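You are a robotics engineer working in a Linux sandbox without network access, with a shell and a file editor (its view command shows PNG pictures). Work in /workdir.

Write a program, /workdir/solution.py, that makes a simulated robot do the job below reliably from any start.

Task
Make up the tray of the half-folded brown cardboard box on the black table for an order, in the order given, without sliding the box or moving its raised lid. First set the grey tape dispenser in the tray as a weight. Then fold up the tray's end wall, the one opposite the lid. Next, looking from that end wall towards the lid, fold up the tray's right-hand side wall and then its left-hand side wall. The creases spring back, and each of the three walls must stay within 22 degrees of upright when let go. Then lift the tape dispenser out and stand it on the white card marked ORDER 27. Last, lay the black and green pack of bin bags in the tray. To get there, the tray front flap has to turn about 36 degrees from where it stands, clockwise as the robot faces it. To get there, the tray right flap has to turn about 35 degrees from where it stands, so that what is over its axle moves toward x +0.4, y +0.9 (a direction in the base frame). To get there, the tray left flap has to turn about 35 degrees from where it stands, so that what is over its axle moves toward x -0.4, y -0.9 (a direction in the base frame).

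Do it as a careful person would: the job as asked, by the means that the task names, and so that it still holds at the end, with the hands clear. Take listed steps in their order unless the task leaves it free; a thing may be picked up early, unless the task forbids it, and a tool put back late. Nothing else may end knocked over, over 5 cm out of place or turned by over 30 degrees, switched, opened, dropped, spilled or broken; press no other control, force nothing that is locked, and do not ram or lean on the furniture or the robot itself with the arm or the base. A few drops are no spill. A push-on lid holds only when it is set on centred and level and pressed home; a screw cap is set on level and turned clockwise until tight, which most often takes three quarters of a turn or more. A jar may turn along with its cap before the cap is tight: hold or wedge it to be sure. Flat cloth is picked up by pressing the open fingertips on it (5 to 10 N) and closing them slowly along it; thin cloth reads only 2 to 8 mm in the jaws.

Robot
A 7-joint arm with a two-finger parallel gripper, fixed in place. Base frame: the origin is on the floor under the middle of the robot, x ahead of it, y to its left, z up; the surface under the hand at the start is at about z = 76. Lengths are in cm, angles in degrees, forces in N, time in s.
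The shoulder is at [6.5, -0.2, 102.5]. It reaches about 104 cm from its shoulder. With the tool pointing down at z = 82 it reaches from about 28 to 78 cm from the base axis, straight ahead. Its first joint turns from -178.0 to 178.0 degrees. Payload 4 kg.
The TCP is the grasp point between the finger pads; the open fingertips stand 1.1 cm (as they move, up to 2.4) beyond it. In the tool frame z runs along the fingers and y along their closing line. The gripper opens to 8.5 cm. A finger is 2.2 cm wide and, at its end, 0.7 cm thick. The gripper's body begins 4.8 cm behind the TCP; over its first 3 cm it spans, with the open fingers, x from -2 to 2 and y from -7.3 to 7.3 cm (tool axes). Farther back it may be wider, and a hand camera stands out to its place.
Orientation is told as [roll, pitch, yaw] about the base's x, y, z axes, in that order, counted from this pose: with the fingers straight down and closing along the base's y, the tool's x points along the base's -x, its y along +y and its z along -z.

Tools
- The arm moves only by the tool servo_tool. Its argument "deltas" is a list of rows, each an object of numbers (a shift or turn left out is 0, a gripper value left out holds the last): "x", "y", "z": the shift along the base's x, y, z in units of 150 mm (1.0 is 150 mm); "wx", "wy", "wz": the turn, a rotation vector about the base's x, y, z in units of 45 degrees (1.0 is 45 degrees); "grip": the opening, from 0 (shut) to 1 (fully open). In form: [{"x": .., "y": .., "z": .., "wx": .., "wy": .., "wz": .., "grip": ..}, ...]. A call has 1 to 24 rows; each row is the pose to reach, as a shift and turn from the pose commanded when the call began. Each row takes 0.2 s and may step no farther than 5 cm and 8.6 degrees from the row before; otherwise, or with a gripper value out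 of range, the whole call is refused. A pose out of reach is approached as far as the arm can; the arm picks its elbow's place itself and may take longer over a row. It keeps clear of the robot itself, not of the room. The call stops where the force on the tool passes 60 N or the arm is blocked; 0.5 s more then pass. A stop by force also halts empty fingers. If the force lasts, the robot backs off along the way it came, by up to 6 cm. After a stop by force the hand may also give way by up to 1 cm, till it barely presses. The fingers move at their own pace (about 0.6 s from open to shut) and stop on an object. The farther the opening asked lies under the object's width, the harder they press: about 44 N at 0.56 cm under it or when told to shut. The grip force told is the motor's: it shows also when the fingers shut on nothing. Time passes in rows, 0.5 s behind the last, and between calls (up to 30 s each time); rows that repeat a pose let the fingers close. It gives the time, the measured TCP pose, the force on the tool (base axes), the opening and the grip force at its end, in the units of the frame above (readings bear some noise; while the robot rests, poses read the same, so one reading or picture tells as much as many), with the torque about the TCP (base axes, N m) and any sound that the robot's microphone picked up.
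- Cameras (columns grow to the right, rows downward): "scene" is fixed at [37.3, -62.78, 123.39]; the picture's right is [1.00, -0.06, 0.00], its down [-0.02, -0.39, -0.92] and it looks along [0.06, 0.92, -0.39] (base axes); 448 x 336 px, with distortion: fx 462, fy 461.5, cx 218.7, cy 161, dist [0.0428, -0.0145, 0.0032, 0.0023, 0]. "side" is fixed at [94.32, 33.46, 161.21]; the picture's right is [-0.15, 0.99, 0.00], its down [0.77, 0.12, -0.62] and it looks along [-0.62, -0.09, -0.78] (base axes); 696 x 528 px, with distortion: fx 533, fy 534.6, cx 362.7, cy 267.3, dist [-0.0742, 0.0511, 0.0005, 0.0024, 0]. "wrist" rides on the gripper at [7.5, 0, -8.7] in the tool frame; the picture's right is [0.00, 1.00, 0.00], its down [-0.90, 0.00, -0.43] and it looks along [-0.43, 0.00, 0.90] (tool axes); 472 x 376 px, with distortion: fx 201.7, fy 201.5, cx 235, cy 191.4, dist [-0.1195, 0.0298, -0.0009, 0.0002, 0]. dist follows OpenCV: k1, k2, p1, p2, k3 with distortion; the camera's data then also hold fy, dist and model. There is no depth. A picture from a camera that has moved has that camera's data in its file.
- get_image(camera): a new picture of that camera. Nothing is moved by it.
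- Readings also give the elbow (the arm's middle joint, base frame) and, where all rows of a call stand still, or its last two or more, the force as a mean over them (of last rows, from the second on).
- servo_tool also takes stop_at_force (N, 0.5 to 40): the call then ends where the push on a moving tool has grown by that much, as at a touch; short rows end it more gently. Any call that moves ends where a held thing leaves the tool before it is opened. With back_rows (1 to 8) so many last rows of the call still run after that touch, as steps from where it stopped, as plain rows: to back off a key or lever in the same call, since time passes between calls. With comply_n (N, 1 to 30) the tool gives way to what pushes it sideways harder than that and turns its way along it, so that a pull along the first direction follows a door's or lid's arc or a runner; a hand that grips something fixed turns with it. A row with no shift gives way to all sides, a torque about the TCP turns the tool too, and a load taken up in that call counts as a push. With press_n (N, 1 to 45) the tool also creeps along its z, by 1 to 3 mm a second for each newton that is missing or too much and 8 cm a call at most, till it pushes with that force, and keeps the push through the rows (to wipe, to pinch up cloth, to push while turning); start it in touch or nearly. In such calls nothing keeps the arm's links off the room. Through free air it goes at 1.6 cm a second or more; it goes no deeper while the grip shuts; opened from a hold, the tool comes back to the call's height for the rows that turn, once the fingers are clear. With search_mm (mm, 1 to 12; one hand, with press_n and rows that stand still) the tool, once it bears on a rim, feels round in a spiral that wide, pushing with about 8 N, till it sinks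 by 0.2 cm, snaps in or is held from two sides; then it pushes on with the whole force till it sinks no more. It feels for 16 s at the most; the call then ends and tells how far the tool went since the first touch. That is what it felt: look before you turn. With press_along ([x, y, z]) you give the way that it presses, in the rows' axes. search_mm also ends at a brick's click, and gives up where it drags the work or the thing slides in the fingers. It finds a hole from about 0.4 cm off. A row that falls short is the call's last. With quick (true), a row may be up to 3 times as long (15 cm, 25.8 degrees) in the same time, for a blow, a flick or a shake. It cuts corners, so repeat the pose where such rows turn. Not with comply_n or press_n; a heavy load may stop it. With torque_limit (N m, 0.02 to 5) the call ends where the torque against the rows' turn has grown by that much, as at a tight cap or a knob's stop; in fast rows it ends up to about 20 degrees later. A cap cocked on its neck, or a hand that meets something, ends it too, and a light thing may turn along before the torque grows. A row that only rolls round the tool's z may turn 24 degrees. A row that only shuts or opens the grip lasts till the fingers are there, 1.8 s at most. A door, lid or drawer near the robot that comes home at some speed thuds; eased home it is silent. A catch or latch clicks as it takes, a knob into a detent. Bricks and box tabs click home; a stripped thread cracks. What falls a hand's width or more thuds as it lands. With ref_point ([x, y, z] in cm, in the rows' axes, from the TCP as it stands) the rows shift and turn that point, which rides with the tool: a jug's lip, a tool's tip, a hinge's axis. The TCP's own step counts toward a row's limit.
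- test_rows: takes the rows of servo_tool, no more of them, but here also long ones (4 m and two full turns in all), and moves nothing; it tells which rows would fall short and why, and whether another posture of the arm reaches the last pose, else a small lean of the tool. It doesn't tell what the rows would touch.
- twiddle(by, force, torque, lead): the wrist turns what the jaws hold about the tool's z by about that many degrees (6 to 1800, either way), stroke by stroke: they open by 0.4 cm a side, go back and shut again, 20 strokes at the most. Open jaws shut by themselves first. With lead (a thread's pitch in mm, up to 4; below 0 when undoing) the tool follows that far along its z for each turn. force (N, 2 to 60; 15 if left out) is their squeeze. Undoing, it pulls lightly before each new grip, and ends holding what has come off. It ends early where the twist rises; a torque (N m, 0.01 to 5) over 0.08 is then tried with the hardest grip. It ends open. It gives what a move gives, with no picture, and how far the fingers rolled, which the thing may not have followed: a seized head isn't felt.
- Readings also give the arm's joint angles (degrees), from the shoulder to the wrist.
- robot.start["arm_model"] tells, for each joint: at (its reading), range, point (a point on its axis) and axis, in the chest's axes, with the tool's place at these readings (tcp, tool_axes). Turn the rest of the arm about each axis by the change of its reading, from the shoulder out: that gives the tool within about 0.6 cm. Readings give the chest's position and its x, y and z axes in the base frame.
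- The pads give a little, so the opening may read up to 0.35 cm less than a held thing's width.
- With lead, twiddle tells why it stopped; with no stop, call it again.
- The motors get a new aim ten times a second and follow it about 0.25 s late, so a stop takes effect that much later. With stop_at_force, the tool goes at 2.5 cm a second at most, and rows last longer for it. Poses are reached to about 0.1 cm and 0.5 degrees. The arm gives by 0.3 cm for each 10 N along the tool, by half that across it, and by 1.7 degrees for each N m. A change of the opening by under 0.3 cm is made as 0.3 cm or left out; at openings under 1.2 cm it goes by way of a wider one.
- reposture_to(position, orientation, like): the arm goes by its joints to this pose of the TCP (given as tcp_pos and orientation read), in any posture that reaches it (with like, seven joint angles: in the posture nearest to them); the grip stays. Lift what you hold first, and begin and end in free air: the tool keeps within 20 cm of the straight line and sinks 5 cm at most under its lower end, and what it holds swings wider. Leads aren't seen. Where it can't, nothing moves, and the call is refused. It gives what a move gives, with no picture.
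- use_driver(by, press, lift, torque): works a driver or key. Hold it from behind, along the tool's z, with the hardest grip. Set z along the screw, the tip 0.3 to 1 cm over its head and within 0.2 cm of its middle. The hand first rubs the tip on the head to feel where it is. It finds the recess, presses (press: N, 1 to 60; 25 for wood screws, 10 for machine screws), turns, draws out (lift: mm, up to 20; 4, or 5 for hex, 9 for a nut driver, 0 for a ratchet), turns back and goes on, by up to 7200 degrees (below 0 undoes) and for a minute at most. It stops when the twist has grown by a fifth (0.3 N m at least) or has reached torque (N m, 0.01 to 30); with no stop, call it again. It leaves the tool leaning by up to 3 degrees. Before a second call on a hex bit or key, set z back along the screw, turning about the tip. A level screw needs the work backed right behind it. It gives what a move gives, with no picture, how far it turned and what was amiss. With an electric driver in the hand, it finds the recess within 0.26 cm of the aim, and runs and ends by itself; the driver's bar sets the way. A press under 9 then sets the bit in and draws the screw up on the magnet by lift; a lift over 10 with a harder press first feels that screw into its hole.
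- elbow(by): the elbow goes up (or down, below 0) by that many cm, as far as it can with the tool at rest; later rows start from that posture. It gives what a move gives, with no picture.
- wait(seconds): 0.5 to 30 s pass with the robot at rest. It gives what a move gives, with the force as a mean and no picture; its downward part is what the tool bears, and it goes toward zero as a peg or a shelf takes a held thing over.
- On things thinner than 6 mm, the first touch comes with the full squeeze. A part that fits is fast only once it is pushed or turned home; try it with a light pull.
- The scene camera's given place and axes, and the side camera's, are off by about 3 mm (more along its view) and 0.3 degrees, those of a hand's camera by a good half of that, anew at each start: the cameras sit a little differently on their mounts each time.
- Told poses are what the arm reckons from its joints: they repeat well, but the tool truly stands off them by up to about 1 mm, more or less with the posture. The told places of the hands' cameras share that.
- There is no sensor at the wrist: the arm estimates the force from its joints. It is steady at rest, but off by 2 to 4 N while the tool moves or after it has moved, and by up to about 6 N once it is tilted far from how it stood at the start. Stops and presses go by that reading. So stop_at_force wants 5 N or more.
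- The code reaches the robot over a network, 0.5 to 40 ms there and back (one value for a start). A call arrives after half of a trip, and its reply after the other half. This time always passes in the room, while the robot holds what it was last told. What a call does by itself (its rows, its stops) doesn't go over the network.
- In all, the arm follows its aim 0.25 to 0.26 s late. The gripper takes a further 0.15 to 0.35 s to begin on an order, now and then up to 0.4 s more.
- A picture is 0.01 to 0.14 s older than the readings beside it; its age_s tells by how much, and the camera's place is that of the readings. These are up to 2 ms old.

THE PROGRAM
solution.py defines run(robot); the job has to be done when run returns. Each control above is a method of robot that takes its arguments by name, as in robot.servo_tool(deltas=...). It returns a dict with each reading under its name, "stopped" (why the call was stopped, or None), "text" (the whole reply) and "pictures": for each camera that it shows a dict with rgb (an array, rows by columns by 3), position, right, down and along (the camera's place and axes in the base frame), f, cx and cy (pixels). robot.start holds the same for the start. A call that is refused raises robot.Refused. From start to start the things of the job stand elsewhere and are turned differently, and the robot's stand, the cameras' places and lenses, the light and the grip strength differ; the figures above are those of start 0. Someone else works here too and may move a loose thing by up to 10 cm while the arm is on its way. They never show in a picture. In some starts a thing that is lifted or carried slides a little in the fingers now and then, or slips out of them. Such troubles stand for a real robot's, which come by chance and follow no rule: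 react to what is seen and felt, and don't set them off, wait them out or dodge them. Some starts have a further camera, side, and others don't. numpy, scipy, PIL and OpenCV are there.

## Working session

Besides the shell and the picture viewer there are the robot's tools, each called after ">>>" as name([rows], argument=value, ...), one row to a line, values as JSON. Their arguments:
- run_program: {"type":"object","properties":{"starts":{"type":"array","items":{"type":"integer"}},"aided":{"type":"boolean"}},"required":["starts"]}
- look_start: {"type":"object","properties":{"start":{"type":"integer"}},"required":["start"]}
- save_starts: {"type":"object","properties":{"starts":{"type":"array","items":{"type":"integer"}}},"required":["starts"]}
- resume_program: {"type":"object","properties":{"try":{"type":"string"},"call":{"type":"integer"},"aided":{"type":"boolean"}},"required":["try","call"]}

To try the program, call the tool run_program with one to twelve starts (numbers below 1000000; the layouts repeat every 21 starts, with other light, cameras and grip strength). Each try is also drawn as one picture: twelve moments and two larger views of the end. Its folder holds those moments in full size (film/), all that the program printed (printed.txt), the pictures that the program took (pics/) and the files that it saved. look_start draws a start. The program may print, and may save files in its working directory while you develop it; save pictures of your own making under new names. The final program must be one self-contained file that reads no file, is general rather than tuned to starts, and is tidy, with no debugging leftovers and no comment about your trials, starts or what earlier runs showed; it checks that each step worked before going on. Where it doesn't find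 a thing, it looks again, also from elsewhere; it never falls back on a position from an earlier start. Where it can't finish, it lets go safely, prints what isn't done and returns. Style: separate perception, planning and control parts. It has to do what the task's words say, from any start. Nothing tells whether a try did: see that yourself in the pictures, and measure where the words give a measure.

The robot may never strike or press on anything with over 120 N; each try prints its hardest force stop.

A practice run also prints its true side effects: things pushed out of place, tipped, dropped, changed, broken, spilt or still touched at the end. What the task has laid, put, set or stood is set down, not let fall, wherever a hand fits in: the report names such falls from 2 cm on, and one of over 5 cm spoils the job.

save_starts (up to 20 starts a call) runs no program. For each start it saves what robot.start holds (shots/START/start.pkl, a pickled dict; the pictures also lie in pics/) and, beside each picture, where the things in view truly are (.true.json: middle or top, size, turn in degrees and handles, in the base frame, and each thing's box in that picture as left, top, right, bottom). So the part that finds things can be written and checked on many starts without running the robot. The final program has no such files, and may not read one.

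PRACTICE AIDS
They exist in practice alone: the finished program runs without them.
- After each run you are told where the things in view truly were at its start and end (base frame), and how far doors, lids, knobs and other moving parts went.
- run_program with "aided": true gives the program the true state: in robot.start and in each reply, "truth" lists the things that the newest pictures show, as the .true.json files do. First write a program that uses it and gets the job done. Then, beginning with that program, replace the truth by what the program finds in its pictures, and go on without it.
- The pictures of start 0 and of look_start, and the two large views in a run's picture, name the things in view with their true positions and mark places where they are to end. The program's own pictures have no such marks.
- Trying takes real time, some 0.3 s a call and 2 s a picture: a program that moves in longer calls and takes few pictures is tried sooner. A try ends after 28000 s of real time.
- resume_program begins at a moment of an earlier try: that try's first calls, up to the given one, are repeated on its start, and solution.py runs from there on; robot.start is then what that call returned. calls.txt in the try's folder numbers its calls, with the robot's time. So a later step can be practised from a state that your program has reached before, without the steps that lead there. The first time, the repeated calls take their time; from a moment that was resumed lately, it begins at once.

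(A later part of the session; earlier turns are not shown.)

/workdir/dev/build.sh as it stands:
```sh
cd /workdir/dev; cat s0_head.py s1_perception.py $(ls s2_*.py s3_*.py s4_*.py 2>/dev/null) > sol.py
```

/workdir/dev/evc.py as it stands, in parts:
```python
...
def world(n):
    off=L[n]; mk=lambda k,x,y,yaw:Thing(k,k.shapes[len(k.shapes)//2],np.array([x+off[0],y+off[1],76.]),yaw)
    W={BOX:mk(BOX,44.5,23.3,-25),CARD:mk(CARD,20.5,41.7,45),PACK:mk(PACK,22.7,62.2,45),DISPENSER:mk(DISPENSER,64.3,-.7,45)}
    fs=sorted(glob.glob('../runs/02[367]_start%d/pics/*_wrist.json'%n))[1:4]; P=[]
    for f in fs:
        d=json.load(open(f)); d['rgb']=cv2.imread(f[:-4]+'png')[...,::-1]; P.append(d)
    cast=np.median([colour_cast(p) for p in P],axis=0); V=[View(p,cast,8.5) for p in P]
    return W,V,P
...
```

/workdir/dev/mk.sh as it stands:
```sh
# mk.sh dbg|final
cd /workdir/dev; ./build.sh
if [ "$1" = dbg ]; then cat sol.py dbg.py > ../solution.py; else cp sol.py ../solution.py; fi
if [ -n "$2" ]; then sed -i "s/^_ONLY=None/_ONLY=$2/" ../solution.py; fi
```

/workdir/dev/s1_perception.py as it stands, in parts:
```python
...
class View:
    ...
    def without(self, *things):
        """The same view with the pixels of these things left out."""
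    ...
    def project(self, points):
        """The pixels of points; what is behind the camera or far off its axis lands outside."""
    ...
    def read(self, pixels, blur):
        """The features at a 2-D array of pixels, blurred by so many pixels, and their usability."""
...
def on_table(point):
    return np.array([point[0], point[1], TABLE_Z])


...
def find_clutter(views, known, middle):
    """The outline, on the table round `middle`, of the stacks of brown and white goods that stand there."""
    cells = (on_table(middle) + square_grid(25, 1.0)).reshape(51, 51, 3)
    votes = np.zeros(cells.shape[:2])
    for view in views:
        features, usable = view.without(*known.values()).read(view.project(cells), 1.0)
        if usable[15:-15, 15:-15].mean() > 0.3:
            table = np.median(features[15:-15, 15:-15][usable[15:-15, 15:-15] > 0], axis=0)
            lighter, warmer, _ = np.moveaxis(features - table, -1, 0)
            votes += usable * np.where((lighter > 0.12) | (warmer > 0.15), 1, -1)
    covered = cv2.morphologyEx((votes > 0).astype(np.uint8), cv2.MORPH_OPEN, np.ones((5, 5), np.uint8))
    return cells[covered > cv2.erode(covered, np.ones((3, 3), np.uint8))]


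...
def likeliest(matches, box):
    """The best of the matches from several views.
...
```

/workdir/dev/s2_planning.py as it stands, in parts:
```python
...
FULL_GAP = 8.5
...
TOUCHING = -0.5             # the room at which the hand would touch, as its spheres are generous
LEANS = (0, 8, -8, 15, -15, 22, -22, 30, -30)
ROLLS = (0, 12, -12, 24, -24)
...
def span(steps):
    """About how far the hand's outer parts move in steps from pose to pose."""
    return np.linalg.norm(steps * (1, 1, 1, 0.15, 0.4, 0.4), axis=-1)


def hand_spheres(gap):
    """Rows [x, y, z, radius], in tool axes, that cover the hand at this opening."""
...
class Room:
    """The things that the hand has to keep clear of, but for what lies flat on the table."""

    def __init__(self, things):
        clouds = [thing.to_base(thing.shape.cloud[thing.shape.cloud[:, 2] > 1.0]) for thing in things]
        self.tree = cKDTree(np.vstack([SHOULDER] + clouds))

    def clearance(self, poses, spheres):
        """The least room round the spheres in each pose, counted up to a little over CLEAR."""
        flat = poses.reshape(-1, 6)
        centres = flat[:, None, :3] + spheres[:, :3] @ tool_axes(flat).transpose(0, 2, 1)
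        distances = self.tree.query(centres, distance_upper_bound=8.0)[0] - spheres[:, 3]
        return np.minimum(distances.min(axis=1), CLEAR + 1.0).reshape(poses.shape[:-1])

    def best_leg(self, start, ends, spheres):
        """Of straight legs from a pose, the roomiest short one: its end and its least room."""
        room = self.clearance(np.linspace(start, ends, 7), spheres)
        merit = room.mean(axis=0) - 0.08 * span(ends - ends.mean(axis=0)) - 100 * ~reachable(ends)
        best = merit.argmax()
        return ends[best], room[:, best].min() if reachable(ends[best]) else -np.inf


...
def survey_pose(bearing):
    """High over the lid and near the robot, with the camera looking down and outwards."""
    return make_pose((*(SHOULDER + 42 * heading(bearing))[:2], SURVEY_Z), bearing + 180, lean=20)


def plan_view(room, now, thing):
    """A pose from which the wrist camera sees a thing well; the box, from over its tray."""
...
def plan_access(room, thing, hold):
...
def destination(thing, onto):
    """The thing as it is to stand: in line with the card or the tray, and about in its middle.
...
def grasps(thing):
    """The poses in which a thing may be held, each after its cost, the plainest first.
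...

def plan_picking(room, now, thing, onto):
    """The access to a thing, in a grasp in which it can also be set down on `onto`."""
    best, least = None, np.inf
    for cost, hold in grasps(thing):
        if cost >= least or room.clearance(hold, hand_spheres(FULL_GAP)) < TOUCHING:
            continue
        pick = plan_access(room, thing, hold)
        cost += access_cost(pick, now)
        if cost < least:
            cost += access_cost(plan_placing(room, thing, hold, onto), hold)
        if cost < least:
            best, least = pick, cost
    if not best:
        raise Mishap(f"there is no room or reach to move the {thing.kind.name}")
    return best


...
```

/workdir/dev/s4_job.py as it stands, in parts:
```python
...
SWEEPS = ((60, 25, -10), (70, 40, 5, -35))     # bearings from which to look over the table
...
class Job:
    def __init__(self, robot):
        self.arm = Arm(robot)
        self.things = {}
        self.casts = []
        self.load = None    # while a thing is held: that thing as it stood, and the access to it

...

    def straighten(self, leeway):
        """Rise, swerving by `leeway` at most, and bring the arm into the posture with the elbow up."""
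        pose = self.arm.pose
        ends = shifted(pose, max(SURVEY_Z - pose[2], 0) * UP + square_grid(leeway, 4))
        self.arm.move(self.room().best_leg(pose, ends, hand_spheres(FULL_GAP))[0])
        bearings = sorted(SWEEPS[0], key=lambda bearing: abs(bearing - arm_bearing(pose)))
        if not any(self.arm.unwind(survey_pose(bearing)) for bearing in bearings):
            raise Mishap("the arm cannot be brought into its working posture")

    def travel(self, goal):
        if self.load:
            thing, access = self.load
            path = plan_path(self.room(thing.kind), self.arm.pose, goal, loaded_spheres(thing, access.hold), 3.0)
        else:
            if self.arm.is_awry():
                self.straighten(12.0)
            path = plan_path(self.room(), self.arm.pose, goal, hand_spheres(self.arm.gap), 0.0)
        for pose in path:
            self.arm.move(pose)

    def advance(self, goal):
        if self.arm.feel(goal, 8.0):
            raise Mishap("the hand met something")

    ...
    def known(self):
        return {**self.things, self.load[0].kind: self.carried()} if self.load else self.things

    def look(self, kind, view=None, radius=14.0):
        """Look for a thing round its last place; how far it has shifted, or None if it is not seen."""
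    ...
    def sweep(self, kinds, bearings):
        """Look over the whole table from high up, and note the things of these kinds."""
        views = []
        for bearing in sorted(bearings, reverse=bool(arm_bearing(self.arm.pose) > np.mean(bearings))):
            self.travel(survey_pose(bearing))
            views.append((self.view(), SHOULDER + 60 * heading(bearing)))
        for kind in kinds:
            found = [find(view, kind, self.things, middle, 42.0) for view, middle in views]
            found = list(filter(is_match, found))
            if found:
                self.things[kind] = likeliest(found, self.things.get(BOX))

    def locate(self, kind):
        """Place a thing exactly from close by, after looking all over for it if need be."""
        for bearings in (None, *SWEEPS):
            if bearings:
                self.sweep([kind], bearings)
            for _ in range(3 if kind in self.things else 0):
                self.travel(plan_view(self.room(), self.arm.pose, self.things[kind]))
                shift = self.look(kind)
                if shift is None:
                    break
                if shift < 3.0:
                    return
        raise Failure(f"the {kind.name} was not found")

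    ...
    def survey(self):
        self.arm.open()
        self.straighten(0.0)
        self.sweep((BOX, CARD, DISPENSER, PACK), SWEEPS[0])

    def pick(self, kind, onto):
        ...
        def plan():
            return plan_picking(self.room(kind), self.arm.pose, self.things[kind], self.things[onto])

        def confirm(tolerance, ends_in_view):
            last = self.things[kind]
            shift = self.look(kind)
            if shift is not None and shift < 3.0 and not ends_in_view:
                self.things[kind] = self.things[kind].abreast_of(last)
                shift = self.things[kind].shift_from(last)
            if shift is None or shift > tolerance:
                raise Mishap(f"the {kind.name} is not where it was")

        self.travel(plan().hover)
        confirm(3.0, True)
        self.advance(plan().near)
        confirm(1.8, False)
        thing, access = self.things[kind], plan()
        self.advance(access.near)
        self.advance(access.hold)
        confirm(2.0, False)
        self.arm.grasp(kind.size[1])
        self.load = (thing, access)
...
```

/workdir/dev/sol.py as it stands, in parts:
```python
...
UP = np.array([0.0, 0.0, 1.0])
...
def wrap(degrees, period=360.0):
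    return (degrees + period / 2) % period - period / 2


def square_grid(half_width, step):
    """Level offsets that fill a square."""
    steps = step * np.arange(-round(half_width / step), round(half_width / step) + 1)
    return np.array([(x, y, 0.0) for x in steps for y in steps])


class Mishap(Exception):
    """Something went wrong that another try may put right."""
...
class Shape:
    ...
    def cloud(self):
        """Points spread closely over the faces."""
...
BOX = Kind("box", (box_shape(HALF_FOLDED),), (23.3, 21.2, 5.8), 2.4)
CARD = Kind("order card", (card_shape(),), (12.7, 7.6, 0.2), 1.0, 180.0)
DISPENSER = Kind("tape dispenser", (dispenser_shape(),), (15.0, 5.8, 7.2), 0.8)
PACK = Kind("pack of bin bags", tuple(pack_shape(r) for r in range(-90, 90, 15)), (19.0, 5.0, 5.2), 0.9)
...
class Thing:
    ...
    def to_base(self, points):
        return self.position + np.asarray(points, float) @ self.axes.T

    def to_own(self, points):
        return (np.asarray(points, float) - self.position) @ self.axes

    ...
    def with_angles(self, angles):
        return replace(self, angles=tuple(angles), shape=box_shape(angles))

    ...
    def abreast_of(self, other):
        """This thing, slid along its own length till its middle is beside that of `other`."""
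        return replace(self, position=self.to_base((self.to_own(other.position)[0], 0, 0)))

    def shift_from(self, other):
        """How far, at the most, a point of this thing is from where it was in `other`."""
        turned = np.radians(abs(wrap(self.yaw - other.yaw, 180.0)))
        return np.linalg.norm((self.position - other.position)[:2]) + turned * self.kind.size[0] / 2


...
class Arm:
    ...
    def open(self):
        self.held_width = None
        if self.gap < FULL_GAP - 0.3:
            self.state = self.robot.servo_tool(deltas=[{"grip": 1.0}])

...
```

```bash
cd /workdir && cat dev/dbg.py && cat dev/evc.py && cat dev/evp.py && cat dev/evr.py && cat dev/sm.sh && ls runs | tail -25
```

```text
# ---- development wrapper (never part of the final program) ----
import pickle as _pk, time as _tm
_NAMES={BOX:'half-folded box',CARD:'order card',DISPENSER:'tape dispenser',PACK:'roll of bin bags'}
class _Rob:
    def __init__(s,r):
        s.r=r; s.start=r.start; s.Refused=r.Refused; s.truth={}; s.st=r.start; s.n=0; s.log=open('log.txt','w'); s.pos={}; s.calls=0; s.take(r.start)
    def say(s,*a): print('[%5.1f #%d]'%(s.st.get('t',0),s.calls),*a,file=s.log,flush=True)
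    def take(s,st):
        if 'tcp_pos' in st: s.st=st
        for t in st.get('truth') or []: s.truth[t['name']]=t
        job=_J[0] if _J else None
        for k,n in _NAMES.items():
            t=s.truth.get(n)
            if not t: continue
            c=np.array(t['centre']); o=s.pos.get(n); held=job and job.load and job.load[0].kind is k
            if held:
                p=job.arm.pose.copy(); p[:3]=s.st['tcp_pos']; rel=(c-p[:3])@turn(UP,s.st['orientation'][2]); o=s.pos.get('rel')
                if o is None or np.linalg.norm(rel-o[0])>0.3 or abs(t['tilt']-o[1])>2: s.say('INHAND',n[:6],rel.round(1),'tilt',t['tilt'],'gap',s.st['finger_gap'],'at',c); s.pos['rel']=(rel,t['tilt'])
            elif o is not None and np.linalg.norm(c-o)>(0.15 if k is BOX else 0.5): s.say('MOVED',n[:6],o,'->',c,t['yaw'],t['tilt'],'tcp',s.st['tcp_pos'])
            if held or n not in s.pos or np.linalg.norm(c-s.pos[n])>(0.15 if k is BOX else 0.5): s.pos[n]=c
        if not(job and job.load): s.pos.pop('rel',None)
        return st
    def __getattr__(s,name):
        def f(**kw):
            st=getattr(s.r,name)(**kw); s.calls+=1; s.take(st)
            if name=='get_image':
                s.n+=1; job=_J[0]
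                _pk.dump({'pic':st['pictures'][kw['camera']],'truth':dict(s.truth),'tcp':s.st['tcp_pos'],'ori':s.st['orientation'],'gap':s.st['finger_gap'],'t':s.st['t'],
                          'known':{k.name:(t.position,t.yaw,t.angles,k.shapes.index(t.shape) if t.shape in k.shapes else 0) for k,t in job.known().items()}},open('p%02d.pkl'%s.n,'wb'))
            elif st.get('stopped'): s.say('stop',st['stopped'][:70],st['tcp_pos'],'F',st['wrist_force'])
            return st
        return f
_J=[]
_find,_find_box,_run,_move=find,find_box,run,Arm.move
def _report(kind,th,dt):
    r=_J[0].arm.robot; t=r.truth.get(_NAMES[kind]); e=''
    if th and t:
        d=(th.position-np.array(t['centre']))@turn(UP,t['yaw']); e='err %.1f %.1f %.0f'%(d[0],d[1],wrap(th.yaw-t['yaw'],kind.period))+(' roll %d tilt %d'%(th.shape.roll,t['tilt']) if kind is PACK else '')
    r.say('p%02d'%r.n,kind.name[:9],'%.2f'%th.score if th else None,e or (th and (th.position.round(1),round(th.yaw))),'h %.0f'%(r.st['tcp_pos'][2]-76),'%.1fs'%dt)
def find(view,kind,*a):
    t=_tm.process_time(); th=_find(view,kind,*a)
    if kind is not BOX: _report(kind,th,_tm.process_time()-t)
    return th
def find_box(*a):
    t=_tm.process_time(); th=_find_box(*a); _report(BOX,th,_tm.process_time()-t); return th
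def _mv(s,goal,step=4.0,force=None):
    try: return _move(s,goal,step,force)
    finally: s.robot.say('  mv',np.round(goal,1).tolist(),step,force or '',*(['flaps',[s.robot.truth.get('tray %s'%w,{}).get('now') for w in ('front flap','right flap','left flap','right corner tab','left corner tab')],'at',((np.array(s.state['tcp_pos'])-s.robot.truth['half-folded box']['centre'])@turn(UP,s.robot.truth['half-folded box']['yaw'])).round(1),s.state['wrist_force']] if s.gap<1 else ['j',np.round(s.state['joint angles']).astype(int).tolist()]))
Arm.move=_mv
_mw=Job.measure_walls
def _mw2(s,*i):
    a=_mw(s,*i); r=s.arm.robot; r.say("WALL",i,[float(x) for x in a],[r.truth.get('tray %s flap'%w,{}).get('now') for w in ('front','right','left')]); return a
Job.measure_walls=_mw2
_init=Job.__init__
def _init2(s,robot): _init(s,robot); _J.append(s)
Job.__init__=_init2
_ONLY=None
_steps=Job.steps
def _steps2(s):
    st=_steps(s)
    if not _ONLY: return st
    def walls():
        T=s.arm.robot.truth; s.things[BOX]=s.things[BOX].with_angles([80.,88.,88.]) if _ONLY[0]>4 else s.things[BOX]
    return [st[0],('walls',walls)]+[st[i] for i in _ONLY]
Job.steps=_steps2
def run(robot):
    _run(_Rob(robot))
from sol import *
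import json,glob,sys
L={100:(10.6,3.5),101:(-3.5,3.5),102:(10.6,3.5),103:(7.1,0),104:(10.6,3.5),105:(0,0),106:(10.6,3.5),107:(0,7.1),108:(7.1,0),109:(7.1,7.1),110:(7.1,7.1),111:(0,0),112:(17.7,3.5),113:(3.5,3.5),114:(17.7,3.5),115:(0,7.1),116:(0,0),117:(10.6,-3.5),118:(3.5,-3.5),119:(0,7.1),120:(3.5,-3.5),121:(10.6,3.5),122:(-3.5,3.5),123:(10.6,3.5),124:(7.1,0),125:(10.6,3.5)}
def world(n):
    off=L[n]; mk=lambda k,x,y,yaw:Thing(k,k.shapes[len(k.shapes)//2],np.array([x+off[0],y+off[1],76.]),yaw)
    W={BOX:mk(BOX,44.5,23.3,-25),CARD:mk(CARD,20.5,41.7,45),PACK:mk(PACK,22.7,62.2,45),DISPENSER:mk(DISPENSER,64.3,-.7,45)}
    fs=sorted(glob.glob('../runs/02[367]_start%d/pics/*_wrist.json'%n))[1:4]; P=[]
    for f in fs:
        d=json.load(open(f)); d['rgb']=cv2.imread(f[:-4]+'png')[...,::-1]; P.append(d)
    cast=np.median([colour_cast(p) for p in P],axis=0); V=[View(p,cast,8.5) for p in P]
    return W,V,P
if __name__=='__main__':
  out=[]
  for n in L:
    W,V,P=world(n); c=find_clutter(V,W,W[PACK].position); q=W[PACK].to_own(c)
    i=np.argmax([v.origin[1] for v in V]); v=V[i]
    g=np.stack(np.meshgrid(np.arange(-30,30,.3),np.arange(30,-30,-.3)),-1); pts=W[PACK].to_base(np.concatenate([g,0*g[...,:1]],-1))
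    im=cv2.remap(np.ascontiguousarray(P[i]['rgb'][...,::-1]),v.project(pts),None,cv2.INTER_LINEAR)
    for x,y,_ in q: cv2.circle(im,(int((x+30)/.3),int((30-y)/.3)),1,(0,0,255),-1)
    cv2.putText(im,str(n),(2,195),0,.5,(0,255,255)); out.append(im)
    a=q[np.abs(q[:,0]-2)<3]; b=q[np.abs(q[:,1])<4]
    print(n,len(c),'across %.1f'%(np.abs(a[:,1]).min() if len(a) else 99),'along %.1f'%(np.abs(b[:,0]).min() if len(b) else 99),end=' | ')
  out+=[0*out[0]]*(-len(out)%7)
  cv2.imwrite('../view/b.png',np.vstack([np.hstack(out[i:i+7]) for i in range(0,len(out),7)]))
from ev2 import *
from common import load
np.set_printoptions(precision=1,suppress=True,linewidth=200)
for n in map(int,sys.argv[1:]):
    s,T=load(n); W={k:Thing(k,k.shapes[0],np.array([*T[nm]['centre'][:2],76.]),T[nm]['yaw']) for nm,k in K.values()}
    room=lambda but=None:Room([t for k,t in W.items() if k is not but])
    now=survey_pose(-10); t0=time.time()
    def go(g,sp=hand_spheres(8.5),rc=0,but=None):
        global now
        t=time.time(); p=plan_path(room(but),now,g,sp,rc); now=g
        if len(p)>1: print('    via',[np.r_[W[BOX].to_own(x[:3]),x[3:]] for x in p[:-1]],'%.1fs'%(time.time()-t))
    def transfer(k,o):
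        global now
        v=plan_view(room(),now,W[o]); go(v); t=time.time(); a=plan_picking(room(k),now,W[k],W[o]); b=plan_placing(room(k),W[k],a.hold,W[o])
        print(' ',k.name[:4],'view',v,'%.1fs'%(time.time()-t))
        for x in (a,b): print('     hold',x.hold,'room %.1f'%x.room,*[(y-x.hold)[:3] for y in (x.near,x.hover,x.lifted)])
        go(a.hover); now=a.lifted; go(b.lifted,loaded_spheres(W[k],a.hold),3,k); W[k]=destination(W[k],W[o]); now=b.hover
    print(n); transfer(DISPENSER,BOX)
    for i,w in enumerate(WALLS):
        go(plan_view(room(),now,W[BOX])); p=plan_push(room(),now,W[BOX],i,88); print('  fold',np.r_[W[BOX].to_own(p[3,:3]),p[3,3:]]); go(p[0]); A=list(W[BOX].angles); A[i]=88; W[BOX]=W[BOX].with_angles(A)
    transfer(DISPENSER,CARD); transfer(PACK,BOX)
# planner test with the dispenser moved at random
from sol import *
import sys,time
np.set_printoptions(precision=1,suppress=True,linewidth=200)
rng=np.random.default_rng(int(sys.argv[1])); N=int(sys.argv[2]); bad=0; out=[]
for it in range(N):
    off=np.array([[0,0],[10.6,3.5],[7.1,7.1],[17.7,3.5],[3.5,-3.5],[-3.5,3.5],[7.1,0],[0,7.1],[17.7,3.5]][rng.integers(9)])
    mk=lambda k,x,y,yaw:Thing(k,k.shapes[len(k.shapes)//2],np.array([x+off[0],y+off[1],76.]),yaw)
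    W={BOX:mk(BOX,44.5,23.3,-25),CARD:mk(CARD,20.5,41.7,45),PACK:mk(PACK,22.7,62.2,45)}
    while True:
        d=heading(rng.uniform(0,360))*rng.uniform(4,10); D=mk(DISPENSER,64.3+d[0],-.7+d[1],45+rng.uniform(-12,12))
        gap=Room([W[BOX]]).tree.query(D.to_base(D.shape.cloud))[0].min(); q=W[BOX].to_own(D.position)
        if d@heading(45)>-6 and gap>1.5 and (q[0]>21 or q[1]<-14): break
    W[DISPENSER]=D; room=lambda but=None:Room([t for k,t in W.items() if k is not but]); now=plan_view(room(),survey_pose(0),W[BOX]); stage='view'
    try:
        v=plan_view(room(),now,D); stage='path to view'; plan_path(room(),now,v,hand_spheres(8.5),0); stage='pick'
        a=plan_picking(room(DISPENSER),v,D,W[BOX]); stage='path to hover'; plan_path(room(),v,a.hover,hand_spheres(8.5),0)
        b=plan_placing(room(DISPENSER),D,a.hold,W[BOX]); stage='carry'; t=time.process_time(); p=plan_path(room(DISPENSER),a.lifted,b.lifted,loaded_spheres(D,a.hold),3.)
        top=max(x[2] for x in p)
        if top>89 or a.room<0.5: print('  ok',off,q[:2],'gap %.1f room %.1f top %.0f lean %.0f t %.1f'%(gap,a.room,top,a.hold[5],time.process_time()-t),flush=True)
    except Mishap as m: bad+=1; print('FAIL',stage,off,q[:2],'yaw %.0f gap %.1f'%(D.yaw,gap),flush=True)
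print(bad,'of',N)
# sm.sh RUN : anomalies only
for d in /workdir/runs/$1_start*; do echo "== $(basename $d) $(tr '\n' ' ' < $d/printed.txt | cut -c1-300)"; grep -E "MOVED|left the|passed|blocked|INHAND" $d/log.txt | grep -v "INHAND.*\[ *-\?0\.[0-9]* *-\?0\.[0-9]* *-\?0\.[0-9]* *\] tilt [0-4] " | grep -v "INHAND tape.*tilt [0-2] gap 5" | cut -c1-130; grep WALL $d/log.txt | sed -E 's/.*WALL \(([0-9, ]*)\) (.*) (\[.*\])/\3/' | tr '\n' ' '; echo; done
023_start103
023_start104
023_start105
024_start9
025_start9
026_start106
026_start107
026_start108
026_start109
026_start110
026_start111
026_start112
026_start113
026_start114
026_start115
027_start116
027_start117
027_start118
027_start119
027_start120
027_start121
027_start122
027_start123
027_start124
027_start125
```

```bash
cd /workdir; grep -H "MOVED" runs/*/log.txt 2>/dev/null | grep -v "half-f" | cut -c1-170 | head -70
```

```text
runs/007_start0/log.txt:[140.1 #56] MOVED tape d [44.2 23.3 79.8] -> [44.9 24.7 79.8] -24.0 0 tcp [39.88, 14.26, 82.02]
runs/007_start0/log.txt:[155.7 #65] MOVED tape d [44.9 24.7 79.8] -> [46.1 27.  79.8] -25.0 0 tcp [41.08, 16.58, 81.99]
runs/007_start0/log.txt:[170.9 #74] MOVED tape d [46.1 27.  79.8] -> [47.4 29.2 79.8] -26.0 0 tcp [39.92, 19.92, 82.03]
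runs/007_start0/log.txt:[188.4 #83] MOVED tape d [47.4 29.2 79.8] -> [48.8 31.3 79.8] -28.0 0 tcp [41.03, 22.28, 82.0]
runs/007_start13/log.txt:[141.0 #56] MOVED tape d [47.9 19.8 79.8] -> [48.5 21.1 79.8] -26.0 0 tcp [43.47, 10.57, 82.07]
runs/007_start13/log.txt:[158.3 #65] MOVED tape d [48.5 21.1 79.8] -> [49.7 23.5 79.8] -25.0 0 tcp [45.02, 12.8, 81.94]
runs/007_start13/log.txt:[174.0 #74] MOVED tape d [49.7 23.5 79.8] -> [51.  25.8 79.8] -27.0 0 tcp [43.89, 16.28, 81.98]
runs/007_start13/log.txt:[189.8 #83] MOVED tape d [51.  25.8 79.8] -> [52.4 28.  79.8] -28.0 0 tcp [45.03, 18.63, 82.04]
runs/007_start7/log.txt:[139.4 #55] MOVED tape d [61.7 26.7 79.8] -> [62.4 28.1 79.8] -25.0 0 tcp [57.4, 17.81, 82.03]
runs/007_start7/log.txt:[155.3 #64] MOVED tape d [62.4 28.1 79.8] -> [63.5 30.3 79.8] -25.0 0 tcp [58.44, 19.98, 82.04]
runs/007_start7/log.txt:[173.9 #73] MOVED tape d [63.5 30.3 79.8] -> [64.8 32.4 79.8] -26.0 0 tcp [57.3, 23.3, 82.09]
runs/007_start7/log.txt:[189.6 #82] MOVED tape d [64.8 32.4 79.8] -> [66.1 34.6 79.8] -28.0 0 tcp [58.7, 25.58, 82.05]
runs/008_start0/log.txt:[124.5 #52] MOVED tape d [44.4 23.3 79.8] -> [44.7 23.7 79.8] -25.0 0 tcp [39.5, 13.13, 82.1]
runs/008_start0/log.txt:[125.3 #53] MOVED tape d [44.7 23.7 79.8] -> [44.9 24.3 79.8] -26.0 0 tcp [39.75, 13.73, 82.08]
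runs/008_start0/log.txt:[126.0 #54] MOVED tape d [44.9 24.3 79.8] -> [45.2 25.  79.8] -26.0 0 tcp [39.99, 14.46, 81.93]
runs/012_start0/log.txt:[209.8 #90] MOVED roll o [22.7 62.2 78.6] -> [17.5 56.1 78.6] 45.0 2 tcp [23.48, 62.86, 83.19]
runs/014_start11/log.txt:[207.0 #90] MOVED roll o [22.7 62.2 78.6] -> [17.4 53.7 78.6] 45.0 2 tcp [23.26, 62.56, 83.13]
runs/014_start16/log.txt:[239.8 #105] MOVED roll o [33.3 65.7 78.6] -> [27.7 57.5 78.6] 46.0 2 tcp [32.25, 64.49, 83.14]
runs/014_start16/log.txt:[301.9 #139] MOVED roll o [23.5 61.8 78.4] -> [25.2 60.3 78.5] 49.0 63 tcp [28.21, 58.34, 88.0]
runs/017_start16/log.txt:[458.1 #36] MOVED roll o [55.8 27.1 78.7] -> [55.9 27.3 79.2] -25.0 18 tcp [55.84, 26.87, 80.06]
runs/017_start16/log.txt:[460.1 #38] MOVED roll o [55.9 27.3 79.2] -> [55.7 26.6 78.8] -25.0 2 tcp [55.76, 26.88, 79.62]
runs/018_start28/log.txt:[ 53.6 #14] MOVED tape d [82.   2.9 79.6] -> [84.9  9.1 79.6] 47.0 0 tcp [77.71, -1.3, 85.09]
runs/018_start28/log.txt:[231.7 #97] MOVED order  [38.2 45.3 76.1] -> [28.6 51.1 76.1] 139.0 180 tcp [46.06, 38.87, 88.14]
runs/018_start28/log.txt:[270.8 #117] MOVED tape d [44.1 38.4 80.2] -> [44.9 38.6 79.7] -78.0 1 tcp [43.83, 39.8, 85.56]
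runs/022_start41/log.txt:[ 55.2 #14] MOVED tape d [75.   2.9 79.6] -> [79.2 -4.7 79.6] 48.0 0 tcp [71.52, -0.73, 85.24]
runs/022_start42/log.txt:[208.8 #92] MOVED roll o [22.7 62.2 78.6] -> [13.2 60.3 78.6] 37.0 2 tcp [22.78, 62.06, 83.2]
runs/022_start46/log.txt:[ 59.5 #15] MOVED tape d [71.4  6.4 79.6] -> [77.3 12.7 79.6] 45.0 0 tcp [74.14, 9.41, 85.05]
runs/022_start47/log.txt:[ 62.6 #15] MOVED tape d [71.4  6.4 79.6] -> [68.   2.1 79.6] 44.0 0 tcp [74.01, 9.15, 85.19]
runs/022_start48/log.txt:[ 60.6 #15] MOVED tape d [64.3 -0.7 79.6] -> [69.7 -2.9 79.6] 46.0 0 tcp [67.78, 3.01, 85.28]
runs/022_start51/log.txt:[213.2 #92] MOVED roll o [40.4 65.7 78.6] -> [45.4 63.8 78.6] 44.0 2 tcp [39.96, 65.5, 83.24]
```

View /workdir/start0/pics/000_scene.png

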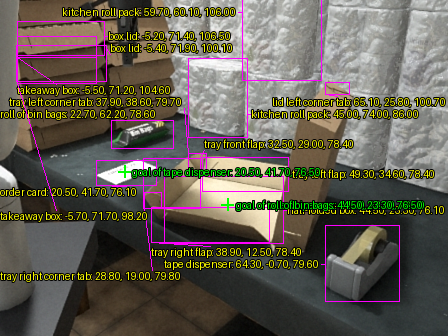

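View /workdir/start0/pics/000_side.png

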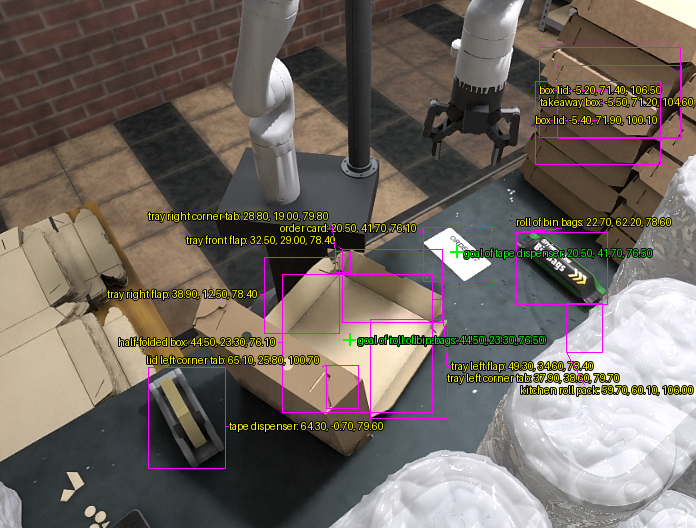

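```bash
cd /workdir/dev && python3 - <<'E'
import re
def sub(f,a,b):
    s=open(f).read(); assert s.count(a)==1,(f,a,s.count(a)); open(f,'w').write(s.replace(a,b))
sub('s1_perception.py','''    cells = (on_table(middle) + square_grid(25, 1.0)).reshape(51, 51, 3)
    votes = np.zeros(cells.shape[:2])
    for view in views:
        features, usable = view.without(*known.values()).read(view.project(cells), 1.0)
        if usable[15:-15, 15:-15].mean() > 0.3:
            table = np.median(features[15:-15, 15:-15][usable[15:-15, 15:-15] > 0], axis=0)
''','''    cells = (on_table(middle) + square_grid(20, 1.0)).reshape(41, 41, 3)
    near = np.linalg.norm(cells - on_table(middle), axis=-1) < 11
    votes = np.zeros(near.shape)
    for view in views:
        features, usable = view.without(*known.values()).read(view.project(cells), 1.0)
        if usable[near].mean() > 0.3:
            table = np.median(features[near & (usable > 0)], axis=0)
''')
sub('s2_planning.py','''    """The things that the hand has to keep clear of, but for what lies flat on the table."""

    def __init__(self, things):
        clouds = [thing.to_base(thing.shape.cloud[thing.shape.cloud[:, 2] > 1.0]) for thing in things]
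''','''    """What the hand has to keep clear of: things, but for their flat parts, and the outline of tall clutter."""

    def __init__(self, things=(), outline=()):
        clouds = [thing.to_base(thing.shape.cloud[thing.shape.cloud[:, 2] > 1.0]) for thing in things]
        clouds += [np.linspace(foot, foot + CLUTTER_HEIGHT * UP, 40) for foot in outline]
''')
sub('s2_planning.py','''LEANS = (0, 8''','''CLUTTER_HEIGHT = 40.0
LEANS = (0, 8''')
sub('s2_planning.py','''def plan_picking(room, now, thing, onto):
    """The access to a thing, in a grasp in which it can also be set down on `onto`."""
    best, least = None, np.inf
    for cost, hold in grasps(thing):
        if cost >= least or room.clearance(hold, hand_spheres(FULL_GAP)) < TOUCHING:
            continue
        pick = plan_access(room, thing, hold)
''','''def plan_picking(room, clutter, now, thing, onto):
    """The access to a thing, in a grasp in which it can also be set down on `onto`.

    The clutter is only roughly known, so it weighs against a grasp but rules none out.
    """
    best, least, hand = None, np.inf, hand_spheres(FULL_GAP)
    for cost, hold in grasps(thing):
        cost += 4 * max(1.0 - clutter.clearance(hold, hand), 0.0)
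        if cost >= least or room.clearance(hold, hand) < TOUCHING:
            continue
        pick = plan_access(room, thing, hold)
''')
sub('s4_job.py','''        self.casts = []
''','''        self.clutter = Room()
        self.casts = []
''')
sub('s4_job.py','''                self.things[kind] = likeliest(found, self.things.get(BOX))
''','''                self.things[kind] = likeliest(found, self.things.get(BOX))
        if PACK in kinds and PACK in self.things:
            outline = find_clutter([view for view, _ in views], self.things, self.things[PACK].position)
            self.clutter = Room(outline=outline)
''')
sub('s4_job.py','''            return plan_picking(self.room(kind), self.arm.pose, self.things[kind], self.things[onto])

        def confirm(tolerance, ends_in_view):
            last = self.things[kind]
            shift = self.look(kind)
            if shift is not None and shift < 3.0 and not ends_in_view:
                self.things[kind] = self.things[kind].abreast_of(last)
                shift = self.things[kind].shift_from(last)
            if shift is None or shift > tolerance:
                raise Mishap(f"the {kind.name} is not where it was")

        self.travel(plan().hover)
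        confirm(3.0, True)
        self.advance(plan().near)
        confirm(1.8, False)
        thing, access = self.things[kind], plan()
        self.advance(access.near)
        self.advance(access.hold)
        confirm(2.0, False)
''','''            return plan_picking(self.room(kind), self.clutter, self.arm.pose, self.things[kind], self.things[onto])

        def confirm(tolerance):
            """From so close the thing's ends are out of view, so small shifts along it don't count."""
            last = self.things[kind]
            shift = self.look(kind)
            if shift is not None and shift < 3.0:
                self.things[kind] = self.things[kind].abreast_of(last)
                shift = self.things[kind].shift_from(last)
            if shift is None or shift > tolerance:
                raise Mishap(f"the {kind.name} is not where it was")

        if not self.home_in(kind, lambda: plan().hover):
            raise Mishap(f"the {kind.name} is not where it was")
        self.advance(plan().near)
        confirm(1.8)
        thing, access = self.things[kind], plan()
        self.advance(access.near)
        self.advance(access.hold)
        confirm(2.0)
''')
sub('s4_job.py','''    def locate(self, kind):
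        """Place a thing exactly from close by, after looking all over for it if need be."""
        for bearings in (None, *SWEEPS):
            if bearings:
                self.sweep([kind], bearings)
            for _ in range(3 if kind in self.things else 0):
                self.travel(plan_view(self.room(), self.arm.pose, self.things[kind]))
                shift = self.look(kind)
                if shift is None:
                    break
                if shift < 3.0:
                    return
        raise Failure''','''    def home_in(self, kind, viewpoint):
        """Look at a thing from the pose `viewpoint()`, anew after each shift; whether it was seen to stay."""
        for _ in range(3):
            self.travel(viewpoint())
            shift = self.look(kind)
            if shift is None or shift < 3.0:
                return shift is not None
        return False

    def locate(self, kind):
        """Place a thing exactly from close by, after looking all over for it if need be."""
        def viewpoint():
            return plan_view(self.room(), self.arm.pose, self.things[kind])

        for bearings in (None, *SWEEPS):
            if bearings:
                self.sweep([kind], bearings)
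            if kind in self.things and self.home_in(kind, viewpoint):
                return
        raise Failure''')
E
sed -i 's/plan_picking(room(k),now/plan_picking(room(k),Room(),now/' evp.py; sed -i 's/plan_picking(room(DISPENSER),v/plan_picking(room(DISPENSER),Room(),v/' evr.py
./build.sh
cat > evk.py <<'E'
# pack plans with clutter: normal place and moved
from evc import *
np.set_printoptions(precision=1,suppress=True,linewidth=200)
import time
for n in L:
    W,V,P=world(n); c=find_clutter(V,W,W[PACK].position); C=Room(outline=c)
    W[BOX]=W[BOX].with_angles([80,88,88]); W[DISPENSER]=destination(W[DISPENSER],W[CARD]); p0=W[PACK]
    room=Room([t for k,t in W.items() if k is not PACK]); now=plan_view(room,survey_pose(60),W[BOX]); s='%d n=%d '%(n,len(c))
    for al,ac in ((0,0),(0,3),(-3,5),(0,6.5),(-7,0),(7,0)):
        p=replace(p0,position=p0.to_base((al,ac,0))); t=time.process_time()
        try:
            a=plan_picking(room,C,now,p,W[BOX]); b=plan_picking(room,Room(),now,p,W[BOX])
            f=lambda a:'%d/%d/%d/%.0f c%.1f'%(wrap(a.hold[3]-45),a.hold[4],a.hold[5],p.to_own(a.hold[:3])[0],C.clearance(np.array([a.hold,a.hover]),hand_spheres(8.5)).min())
            s+='| %s'%f(a)+(' (was %s) '%f(b) if span(a.hold-b.hold)>.01 else ' ')
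        except Mishap: s+='| FAIL '
    print(s,flush=True)
E
OMP_NUM_THREADS=1 python3 evk.py
```

```text
100 n=38 | 0/0/0/0 c3.0 | 0/0/-8/-0 c3.0 | 0/0/0/0 c2.6 | 0/0/-8/-0 c1.1 | 0/0/0/0 c3.0 | 0/0/-15/-0 c3.0 
101 n=39 | 0/0/0/0 c3.0 | 0/0/0/0 c3.0 | 0/0/0/0 c2.6 | 0/12/0/-0 c1.0 (was 0/0/0/0 c-0.2) | 0/0/0/0 c3.0 | 0/0/-8/-0 c3.0 
102 n=39 | 0/0/0/0 c3.0 | 0/0/-8/-0 c3.0 | 0/0/0/0 c2.0 | 0/12/0/-0 c1.0 (was 0/0/-8/-0 c0.3) | 0/0/0/0 c3.0 | 0/0/-15/-0 c3.0 
103 n=40 | 0/0/0/0 c3.0 | 0/0/0/0 c3.0 | 0/0/0/0 c2.0 | 0/12/0/-0 c1.0 (was 0/0/0/0 c-0.2) | 0/0/0/0 c3.0 | 0/0/-8/-0 c3.0 
104 n=38 | 0/0/0/0 c3.0 | 0/0/-8/-0 c3.0 | 0/0/0/0 c1.8 | 0/12/0/-0 c1.6 (was 0/0/-8/-0 c0.4) | 0/0/0/0 c3.0 | 0/0/-15/-0 c3.0 
105 n=40 | 0/0/0/0 c3.0 | 0/0/0/0 c3.0 | 0/0/0/0 c2.0 | 0/12/0/-0 c1.0 (was 0/0/0/0 c-0.2) | 0/0/0/0 c3.0 | 0/0/0/0 c3.0 
106 n=37 | 0/0/0/0 c3.0 | 0/0/-8/-0 c3.0 | 0/0/0/0 c2.6 | 0/0/-8/-0 c1.2 | 0/0/0/0 c3.0 | 0/0/-15/-0 c3.0 
107 n=40 | 0/0/0/0 c3.0 | 0/0/-8/-0 c2.8 | 0/0/0/0 c1.8 | 0/0/-15/-0 c0.5 (was 0/0/-8/-0 c0.3) | 0/0/0/0 c3.0 | 0/0/-15/-0 c3.0 
108 n=40 | 0/0/0/0 c3.0 | 0/0/0/0 c2.3 | 0/0/0/0 c1.8 | 0/0/-15/-0 c0.5 (was 0/0/0/0 c-0.4) | 0/0/0/0 c3.0 | 0/0/-8/-0 c3.0 
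109 n=36 | 0/0/-8/-0 c3.0 | 0/0/-8/-0 c3.0 | 0/0/-8/-0 c2.6 | -180/0/22/-0 c1.1 (was 0/0/-15/-0 c0.7) | 0/0/0/0 c3.0 | -180/0/22/-0 c3.0 
110 n=48 | 0/0/-8/-0 c3.0 | 0/0/-8/-0 c3.0 | 0/0/-8/-0 c1.8 | 0/0/-15/-0 c0.5 | 0/0/0/0 c3.0 | -180/0/22/-0 c3.0 
111 n=38 | 0/0/0/0 c3.0 | 0/0/0/0 c3.0 | 0/0/0/0 c2.6 | 0/0/-8/-0 c1.1 (was 0/0/0/0 c0.6) | 0/0/0/0 c3.0 | 0/0/0/0 c3.0 
112 n=37 | -180/0/8/-0 c3.0 | -180/0/8/-0 c3.0 | 0/0/-8/-0 c1.8 | 0/0/-15/-0 c0.5 | -179/0/0/0 c3.0 | -180/0/22/-0 c3.0 
113 n=40 | 0/0/0/0 c3.0 | 0/0/0/0 c3.0 | 0/0/0/0 c1.8 | 0/12/0/-0 c1.0 (was 0/0/-8/-0 c0.3) | 0/0/0/0 c3.0 | 0/0/-8/-0 c3.0 
114 n=39 | -180/0/8/-0 c3.0 | -180/0/8/-0 c3.0 | 0/0/-8/-0 c1.9 | 0/0/-15/-0 c0.5 | -179/0/0/0 c3.0 | -180/0/22/-0 c3.0 
115 n=40 | 0/0/0/0 c3.0 | 0/0/-8/-0 c3.0 | 0/0/0/0 c2.0 | 0/0/-15/-0 c0.5 (was 0/0/-8/-0 c0.3) | 0/0/0/0 c3.0 | 0/0/-15/-0 c3.0 
116 n=40 | 0/0/0/0 c3.0 | 0/0/0/0 c3.0 | 0/0/0/0 c2.0 | 0/12/0/-0 c1.0 (was 0/0/0/0 c-0.2) | 0/0/0/0 c3.0 | 0/0/0/0 c3.0 
117 n=39 | 179/0/0/0 c3.0 | 0/0/0/0 c3.0 | 0/0/0/0 c2.6 | 0/0/-8/-0 c1.1 (was 0/0/0/0 c0.6) | 0/0/0/0 c3.0 | -180/0/0/0 c3.0 
118 n=39 | 0/0/0/0 c3.0 | 0/0/0/0 c3.0 | 0/0/0/0 c1.8 | 0/12/0/0 c1.0 (was 0/0/0/0 c-0.2) | 0/0/0/0 c3.0 | 0/0/0/0 c3.0 
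119 n=39 | 0/0/0/0 c3.0 | 0/0/-8/-0 c3.0 | 0/0/0/0 c2.0 | 0/12/0/-0 c1.0 (was 0/0/-8/-0 c0.3) | 0/0/0/0 c3.0 | 0/0/-15/-0 c3.0 
120 n=39 | 0/0/0/0 c3.0 | 0/0/0/0 c3.0 | 0/0/0/0 c2.6 | 0/0/-15/-0 c0.8 (was 0/0/0/0 c0.3) | 0/0/0/0 c3.0 | 0/0/0/0 c3.0 
121 n=37 | 0/0/0/0 c3.0 | 0/0/-8/-0 c3.0 | 0/0/0/0 c3.0 | 0/0/-8/-0 c1.3 | 0/0/0/0 c3.0 | 0/0/-15/-0 c3.0 
122 n=39 | 0/0/0/0 c3.0 | 0/0/0/0 c3.0 | 0/0/0/0 c2.6 | 0/12/0/-0 c1.0 (was 0/0/0/0 c-0.2) | 0/0/0/0 c3.0 | 0/0/-8/-0 c3.0 
123 n=38 | 0/0/0/0 c3.0 | 0/0/-8/-0 c3.0 | 0/0/0/0 c2.0 | 0/0/-8/-0 c0.8 | 0/0/0/0 c3.0 | 0/0/-15/-0 c3.0 
124 n=39 | 0/0/0/0 c3.0 | 0/0/0/0 c3.0 | 0/0/0/0 c2.0 | 0/12/0/-0 c1.0 (was 0/0/0/0 c-0.2) | 0/0/0/0 c3.0 | 0/0/-8/-0 c3.0 
125 n=38 | 0/0/0/0 c3.0 | 0/0/-8/-0 c3.0 | 0/0/0/0 c1.8 | 0/12/0/-0 c1.0 (was 0/0/-8/-0 c0.3) | 0/0/0/0 c3.0 | 0/0/-15/-0 c3.0 
```

```bash
cd /workdir && bash dev/mk.sh dbg "[7,8,9]" && sed -n 108,118p runs/027_start116/calls.txt | cut -c1-160
```

```text
108 238.4 s servo_tool
109 240.8 s servo_tool
110 240.8 s get_image
111 244.4 s servo_tool
112 246.2 s servo_tool
113 247.8 s servo_tool
114 249.3 s servo_tool
115 253.0 s servo_tool
116 253.1 s get_image
117 257.8 s servo_tool
118 257.8 s get_image
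```

>>> resume_program(try="027_start116", call=114, aided=true)

```text
start 116: the program ran to its end; ended at 259 s after 3 calls; force stops 0; side effects: bags tipped; bags was dropped, not set down; roll of bin bags was let fall 5 cm into its place; picture: runs/028_start116/film.png
truly, at the start (base frame, cm): tape dispenser middle [64.3, -0.7, 79.6], turned 45.0 degrees; half-folded box middle [44.5, 23.4, 76.1], turned -25.0 degrees; tray front flap middle [32.5, 29.0, 78.4], turned to 54.0 degrees (shut 90.0, open 0.0); tray right flap middle [38.9, 12.5, 78.4], turned to 55.0 degrees (shut 90.0, open 0.0); tray left flap middle [49.2, 34.6, 78.4], turned to 55.0 degrees (shut 90.0, open 0.0); order card middle [20.5, 41.7, 76.1], turned 45.0 degrees; roll of bin bags middle [22.7, 62.2, 78.6], turned 45.0 degrees; box lid middle [-5.2, 71.4, 106.5], turned to -0.0 degrees (shut 0.0, open 98.0); takeaway box middle [-5.5, 71.2, 104.6], turned -138.0 degrees; box lid middle [-5.4, 71.9, 100.1], turned to -0.0 degrees (shut 0.0, open 98.0); takeaway box middle [-5.7, 71.7, 98.2], turned -139.0 degrees; takeaway box middle [-7.3, 72.7, 111.1], turned -139.0 degrees; box lid middle [-7.1, 73.0, 112.9], turned to -0.0 degrees (shut 0.0, open 98.0); box lid middle [-6.1, 72.5, 93.6], turned to -0.0 degrees (shut 0.0, open 98.0); takeaway box middle [-7.8, 73.3, 117.5], turned -138.0 degrees; box lid middle [-7.5, 73.6, 119.4], turned to -0.0 degrees (shut 0.0, open 98.0)
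truly, at the end (base frame, cm): tape dispenser middle [20.5, 42.0, 79.8], turned 46.0 degrees; half-folded box middle [44.6, 23.4, 76.1], turned -25.0 degrees; tray front flap middle [33.5, 28.5, 78.8], turned to 77.9 degrees (shut 90.0, open 0.0); tray right flap middle [39.6, 13.9, 78.9], turned to 88.5 degrees (shut 90.0, open 0.0); tray left flap middle [48.6, 33.3, 78.9], turned to 87.7 degrees (shut 90.0, open 0.0); order card middle [20.5, 41.7, 76.1], turned 45.0 degrees; roll of bin bags middle [19.8, 64.8, 78.4], turned 44.0 degrees; tray left corner tab middle [38.6, 36.7, 79.8], turned to 116.8 degrees (shut 90.0, open 0.0); tray right corner tab middle [30.6, 19.3, 79.8], turned to 118.3 degrees (shut 90.0, open 0.0); kitchen roll pack middle [59.7, 60.1, 106.0], turned -46.0 degrees; lid left corner tab middle [65.1, 25.8, 100.7], turned to 85.4 degrees (shut 85.0, open 0.0); lid front flap middle [61.2, 15.6, 100.0], turned to 74.0 degrees (shut 74.0, open 0.0); kitchen roll pack middle [60.1, 60.1, 126.0], turned -45.0 degrees; lid right corner tab middle [55.9, 6.1, 100.7], turned to 85.4 degrees (shut 85.0, open 0.0)
truly, parts that move: tray front flap turns from 90 (shut) to 0 (open) degrees: 54 at the start, 53.9 to 100.3 on the way, 77.9 at the end; tray right flap turns from 90 (shut) to 0 (open) degrees: 55 at the start, 54.9 to 106.2 on the way, 88.5 at the end; tray left flap turns from 90 (shut) to 0 (open) degrees: 55 at the start, 54.9 to 105.4 on the way, 87.7 at the end; box lid turns from 0 (shut) to 98 (open) degrees: -0 at the start, -0 to -0 on the way, -0 at the end; box lid turns from 0 (shut) to 98 (open) degrees: -0 at the start, -0 to -0 on the way, -0 at the end; box lid turns from 0 (shut) to 98 (open) degrees: -0 at the start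, -0 to -0 on the way, -0 at the end; box lid turns from 0 (shut) to 98 (open) degrees: -0 at the start, -0 to -0 on the way, -0 at the end; box lid turns from 0 (shut) to 98 (open) degrees: -0 at the start, -0 to -0 on the way, -0 at the end
Stopped, because the arm fell short of its aim.
Not done: find the things; walls; lay the pack of bin bags in the tray; see that the pack lies the right way up; see that the walls are still up.
```

```bash
cd /workdir && cat runs/028_start116/log.txt; sed -n 95,116p runs/027_start116/calls.txt | cut -c1-160; ls runs/027_start116
```

```text
[251.9 #1]   mv [22.8, 62.5, 114.0, 45.7, 0.3, -0.1] 4.0  j [75, 60, 2, 3, -2, 117, 151]
[254.3 #2]   mv [19.9, 59.6, 109.0, 45.6, 0.4, -0.4] 0.5 15.0 j [77, 47, 2, 27, -2, 106, 149]
[259.4 #3]   mv [27.0, 36.4, 114.0, -120.0, 0.0, 20.0] 4.0  j [79, -1, 19, 94, 0, 67, 0]
95 216.2 s servo_tool
96 217.9 s servo_tool
97 219.4 s servo_tool
98 220.6 s servo_tool
99 220.6 s get_image
100 224.2 s servo_tool
101 224.2 s get_image
102 226.1 s servo_tool
103 226.1 s get_image
104 230.5 s servo_tool
105 230.5 s get_image
106 235.9 s servo_tool
107 236.0 s get_image
108 238.4 s servo_tool
109 240.8 s servo_tool
110 240.8 s get_image
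111 244.4 s servo_tool
112 246.2 s servo_tool
113 247.8 s servo_tool
114 249.3 s servo_tool
115 253.0 s servo_tool
116 253.1 s get_image
calls.txt
film
film.png
pics
printed.txt
solution.py
```

```bash
cd /workdir/dev && python3 - <<'E'
def sub(f,a,b):
    s=open(f).read(); assert s.count(a)==1,(f,a,s.count(a)); open(f,'w').write(s.replace(a,b))
sub('s4_job.py','''    def straighten(self, leeway):
        """Rise, swerving by `leeway` at most, and bring''','''    def straighten(self):
        """Rise, swerving if need be, and bring''')
sub('s4_job.py','square_grid(leeway, 4)','square_grid(12, 4)')
sub('s4_job.py','self.straighten(12.0)','self.straighten()')
sub('s4_job.py','self.straighten(0.0)','self.straighten()')
E
bash mk.sh dbg "[7,8,9]"
```

```text
(no output)
```

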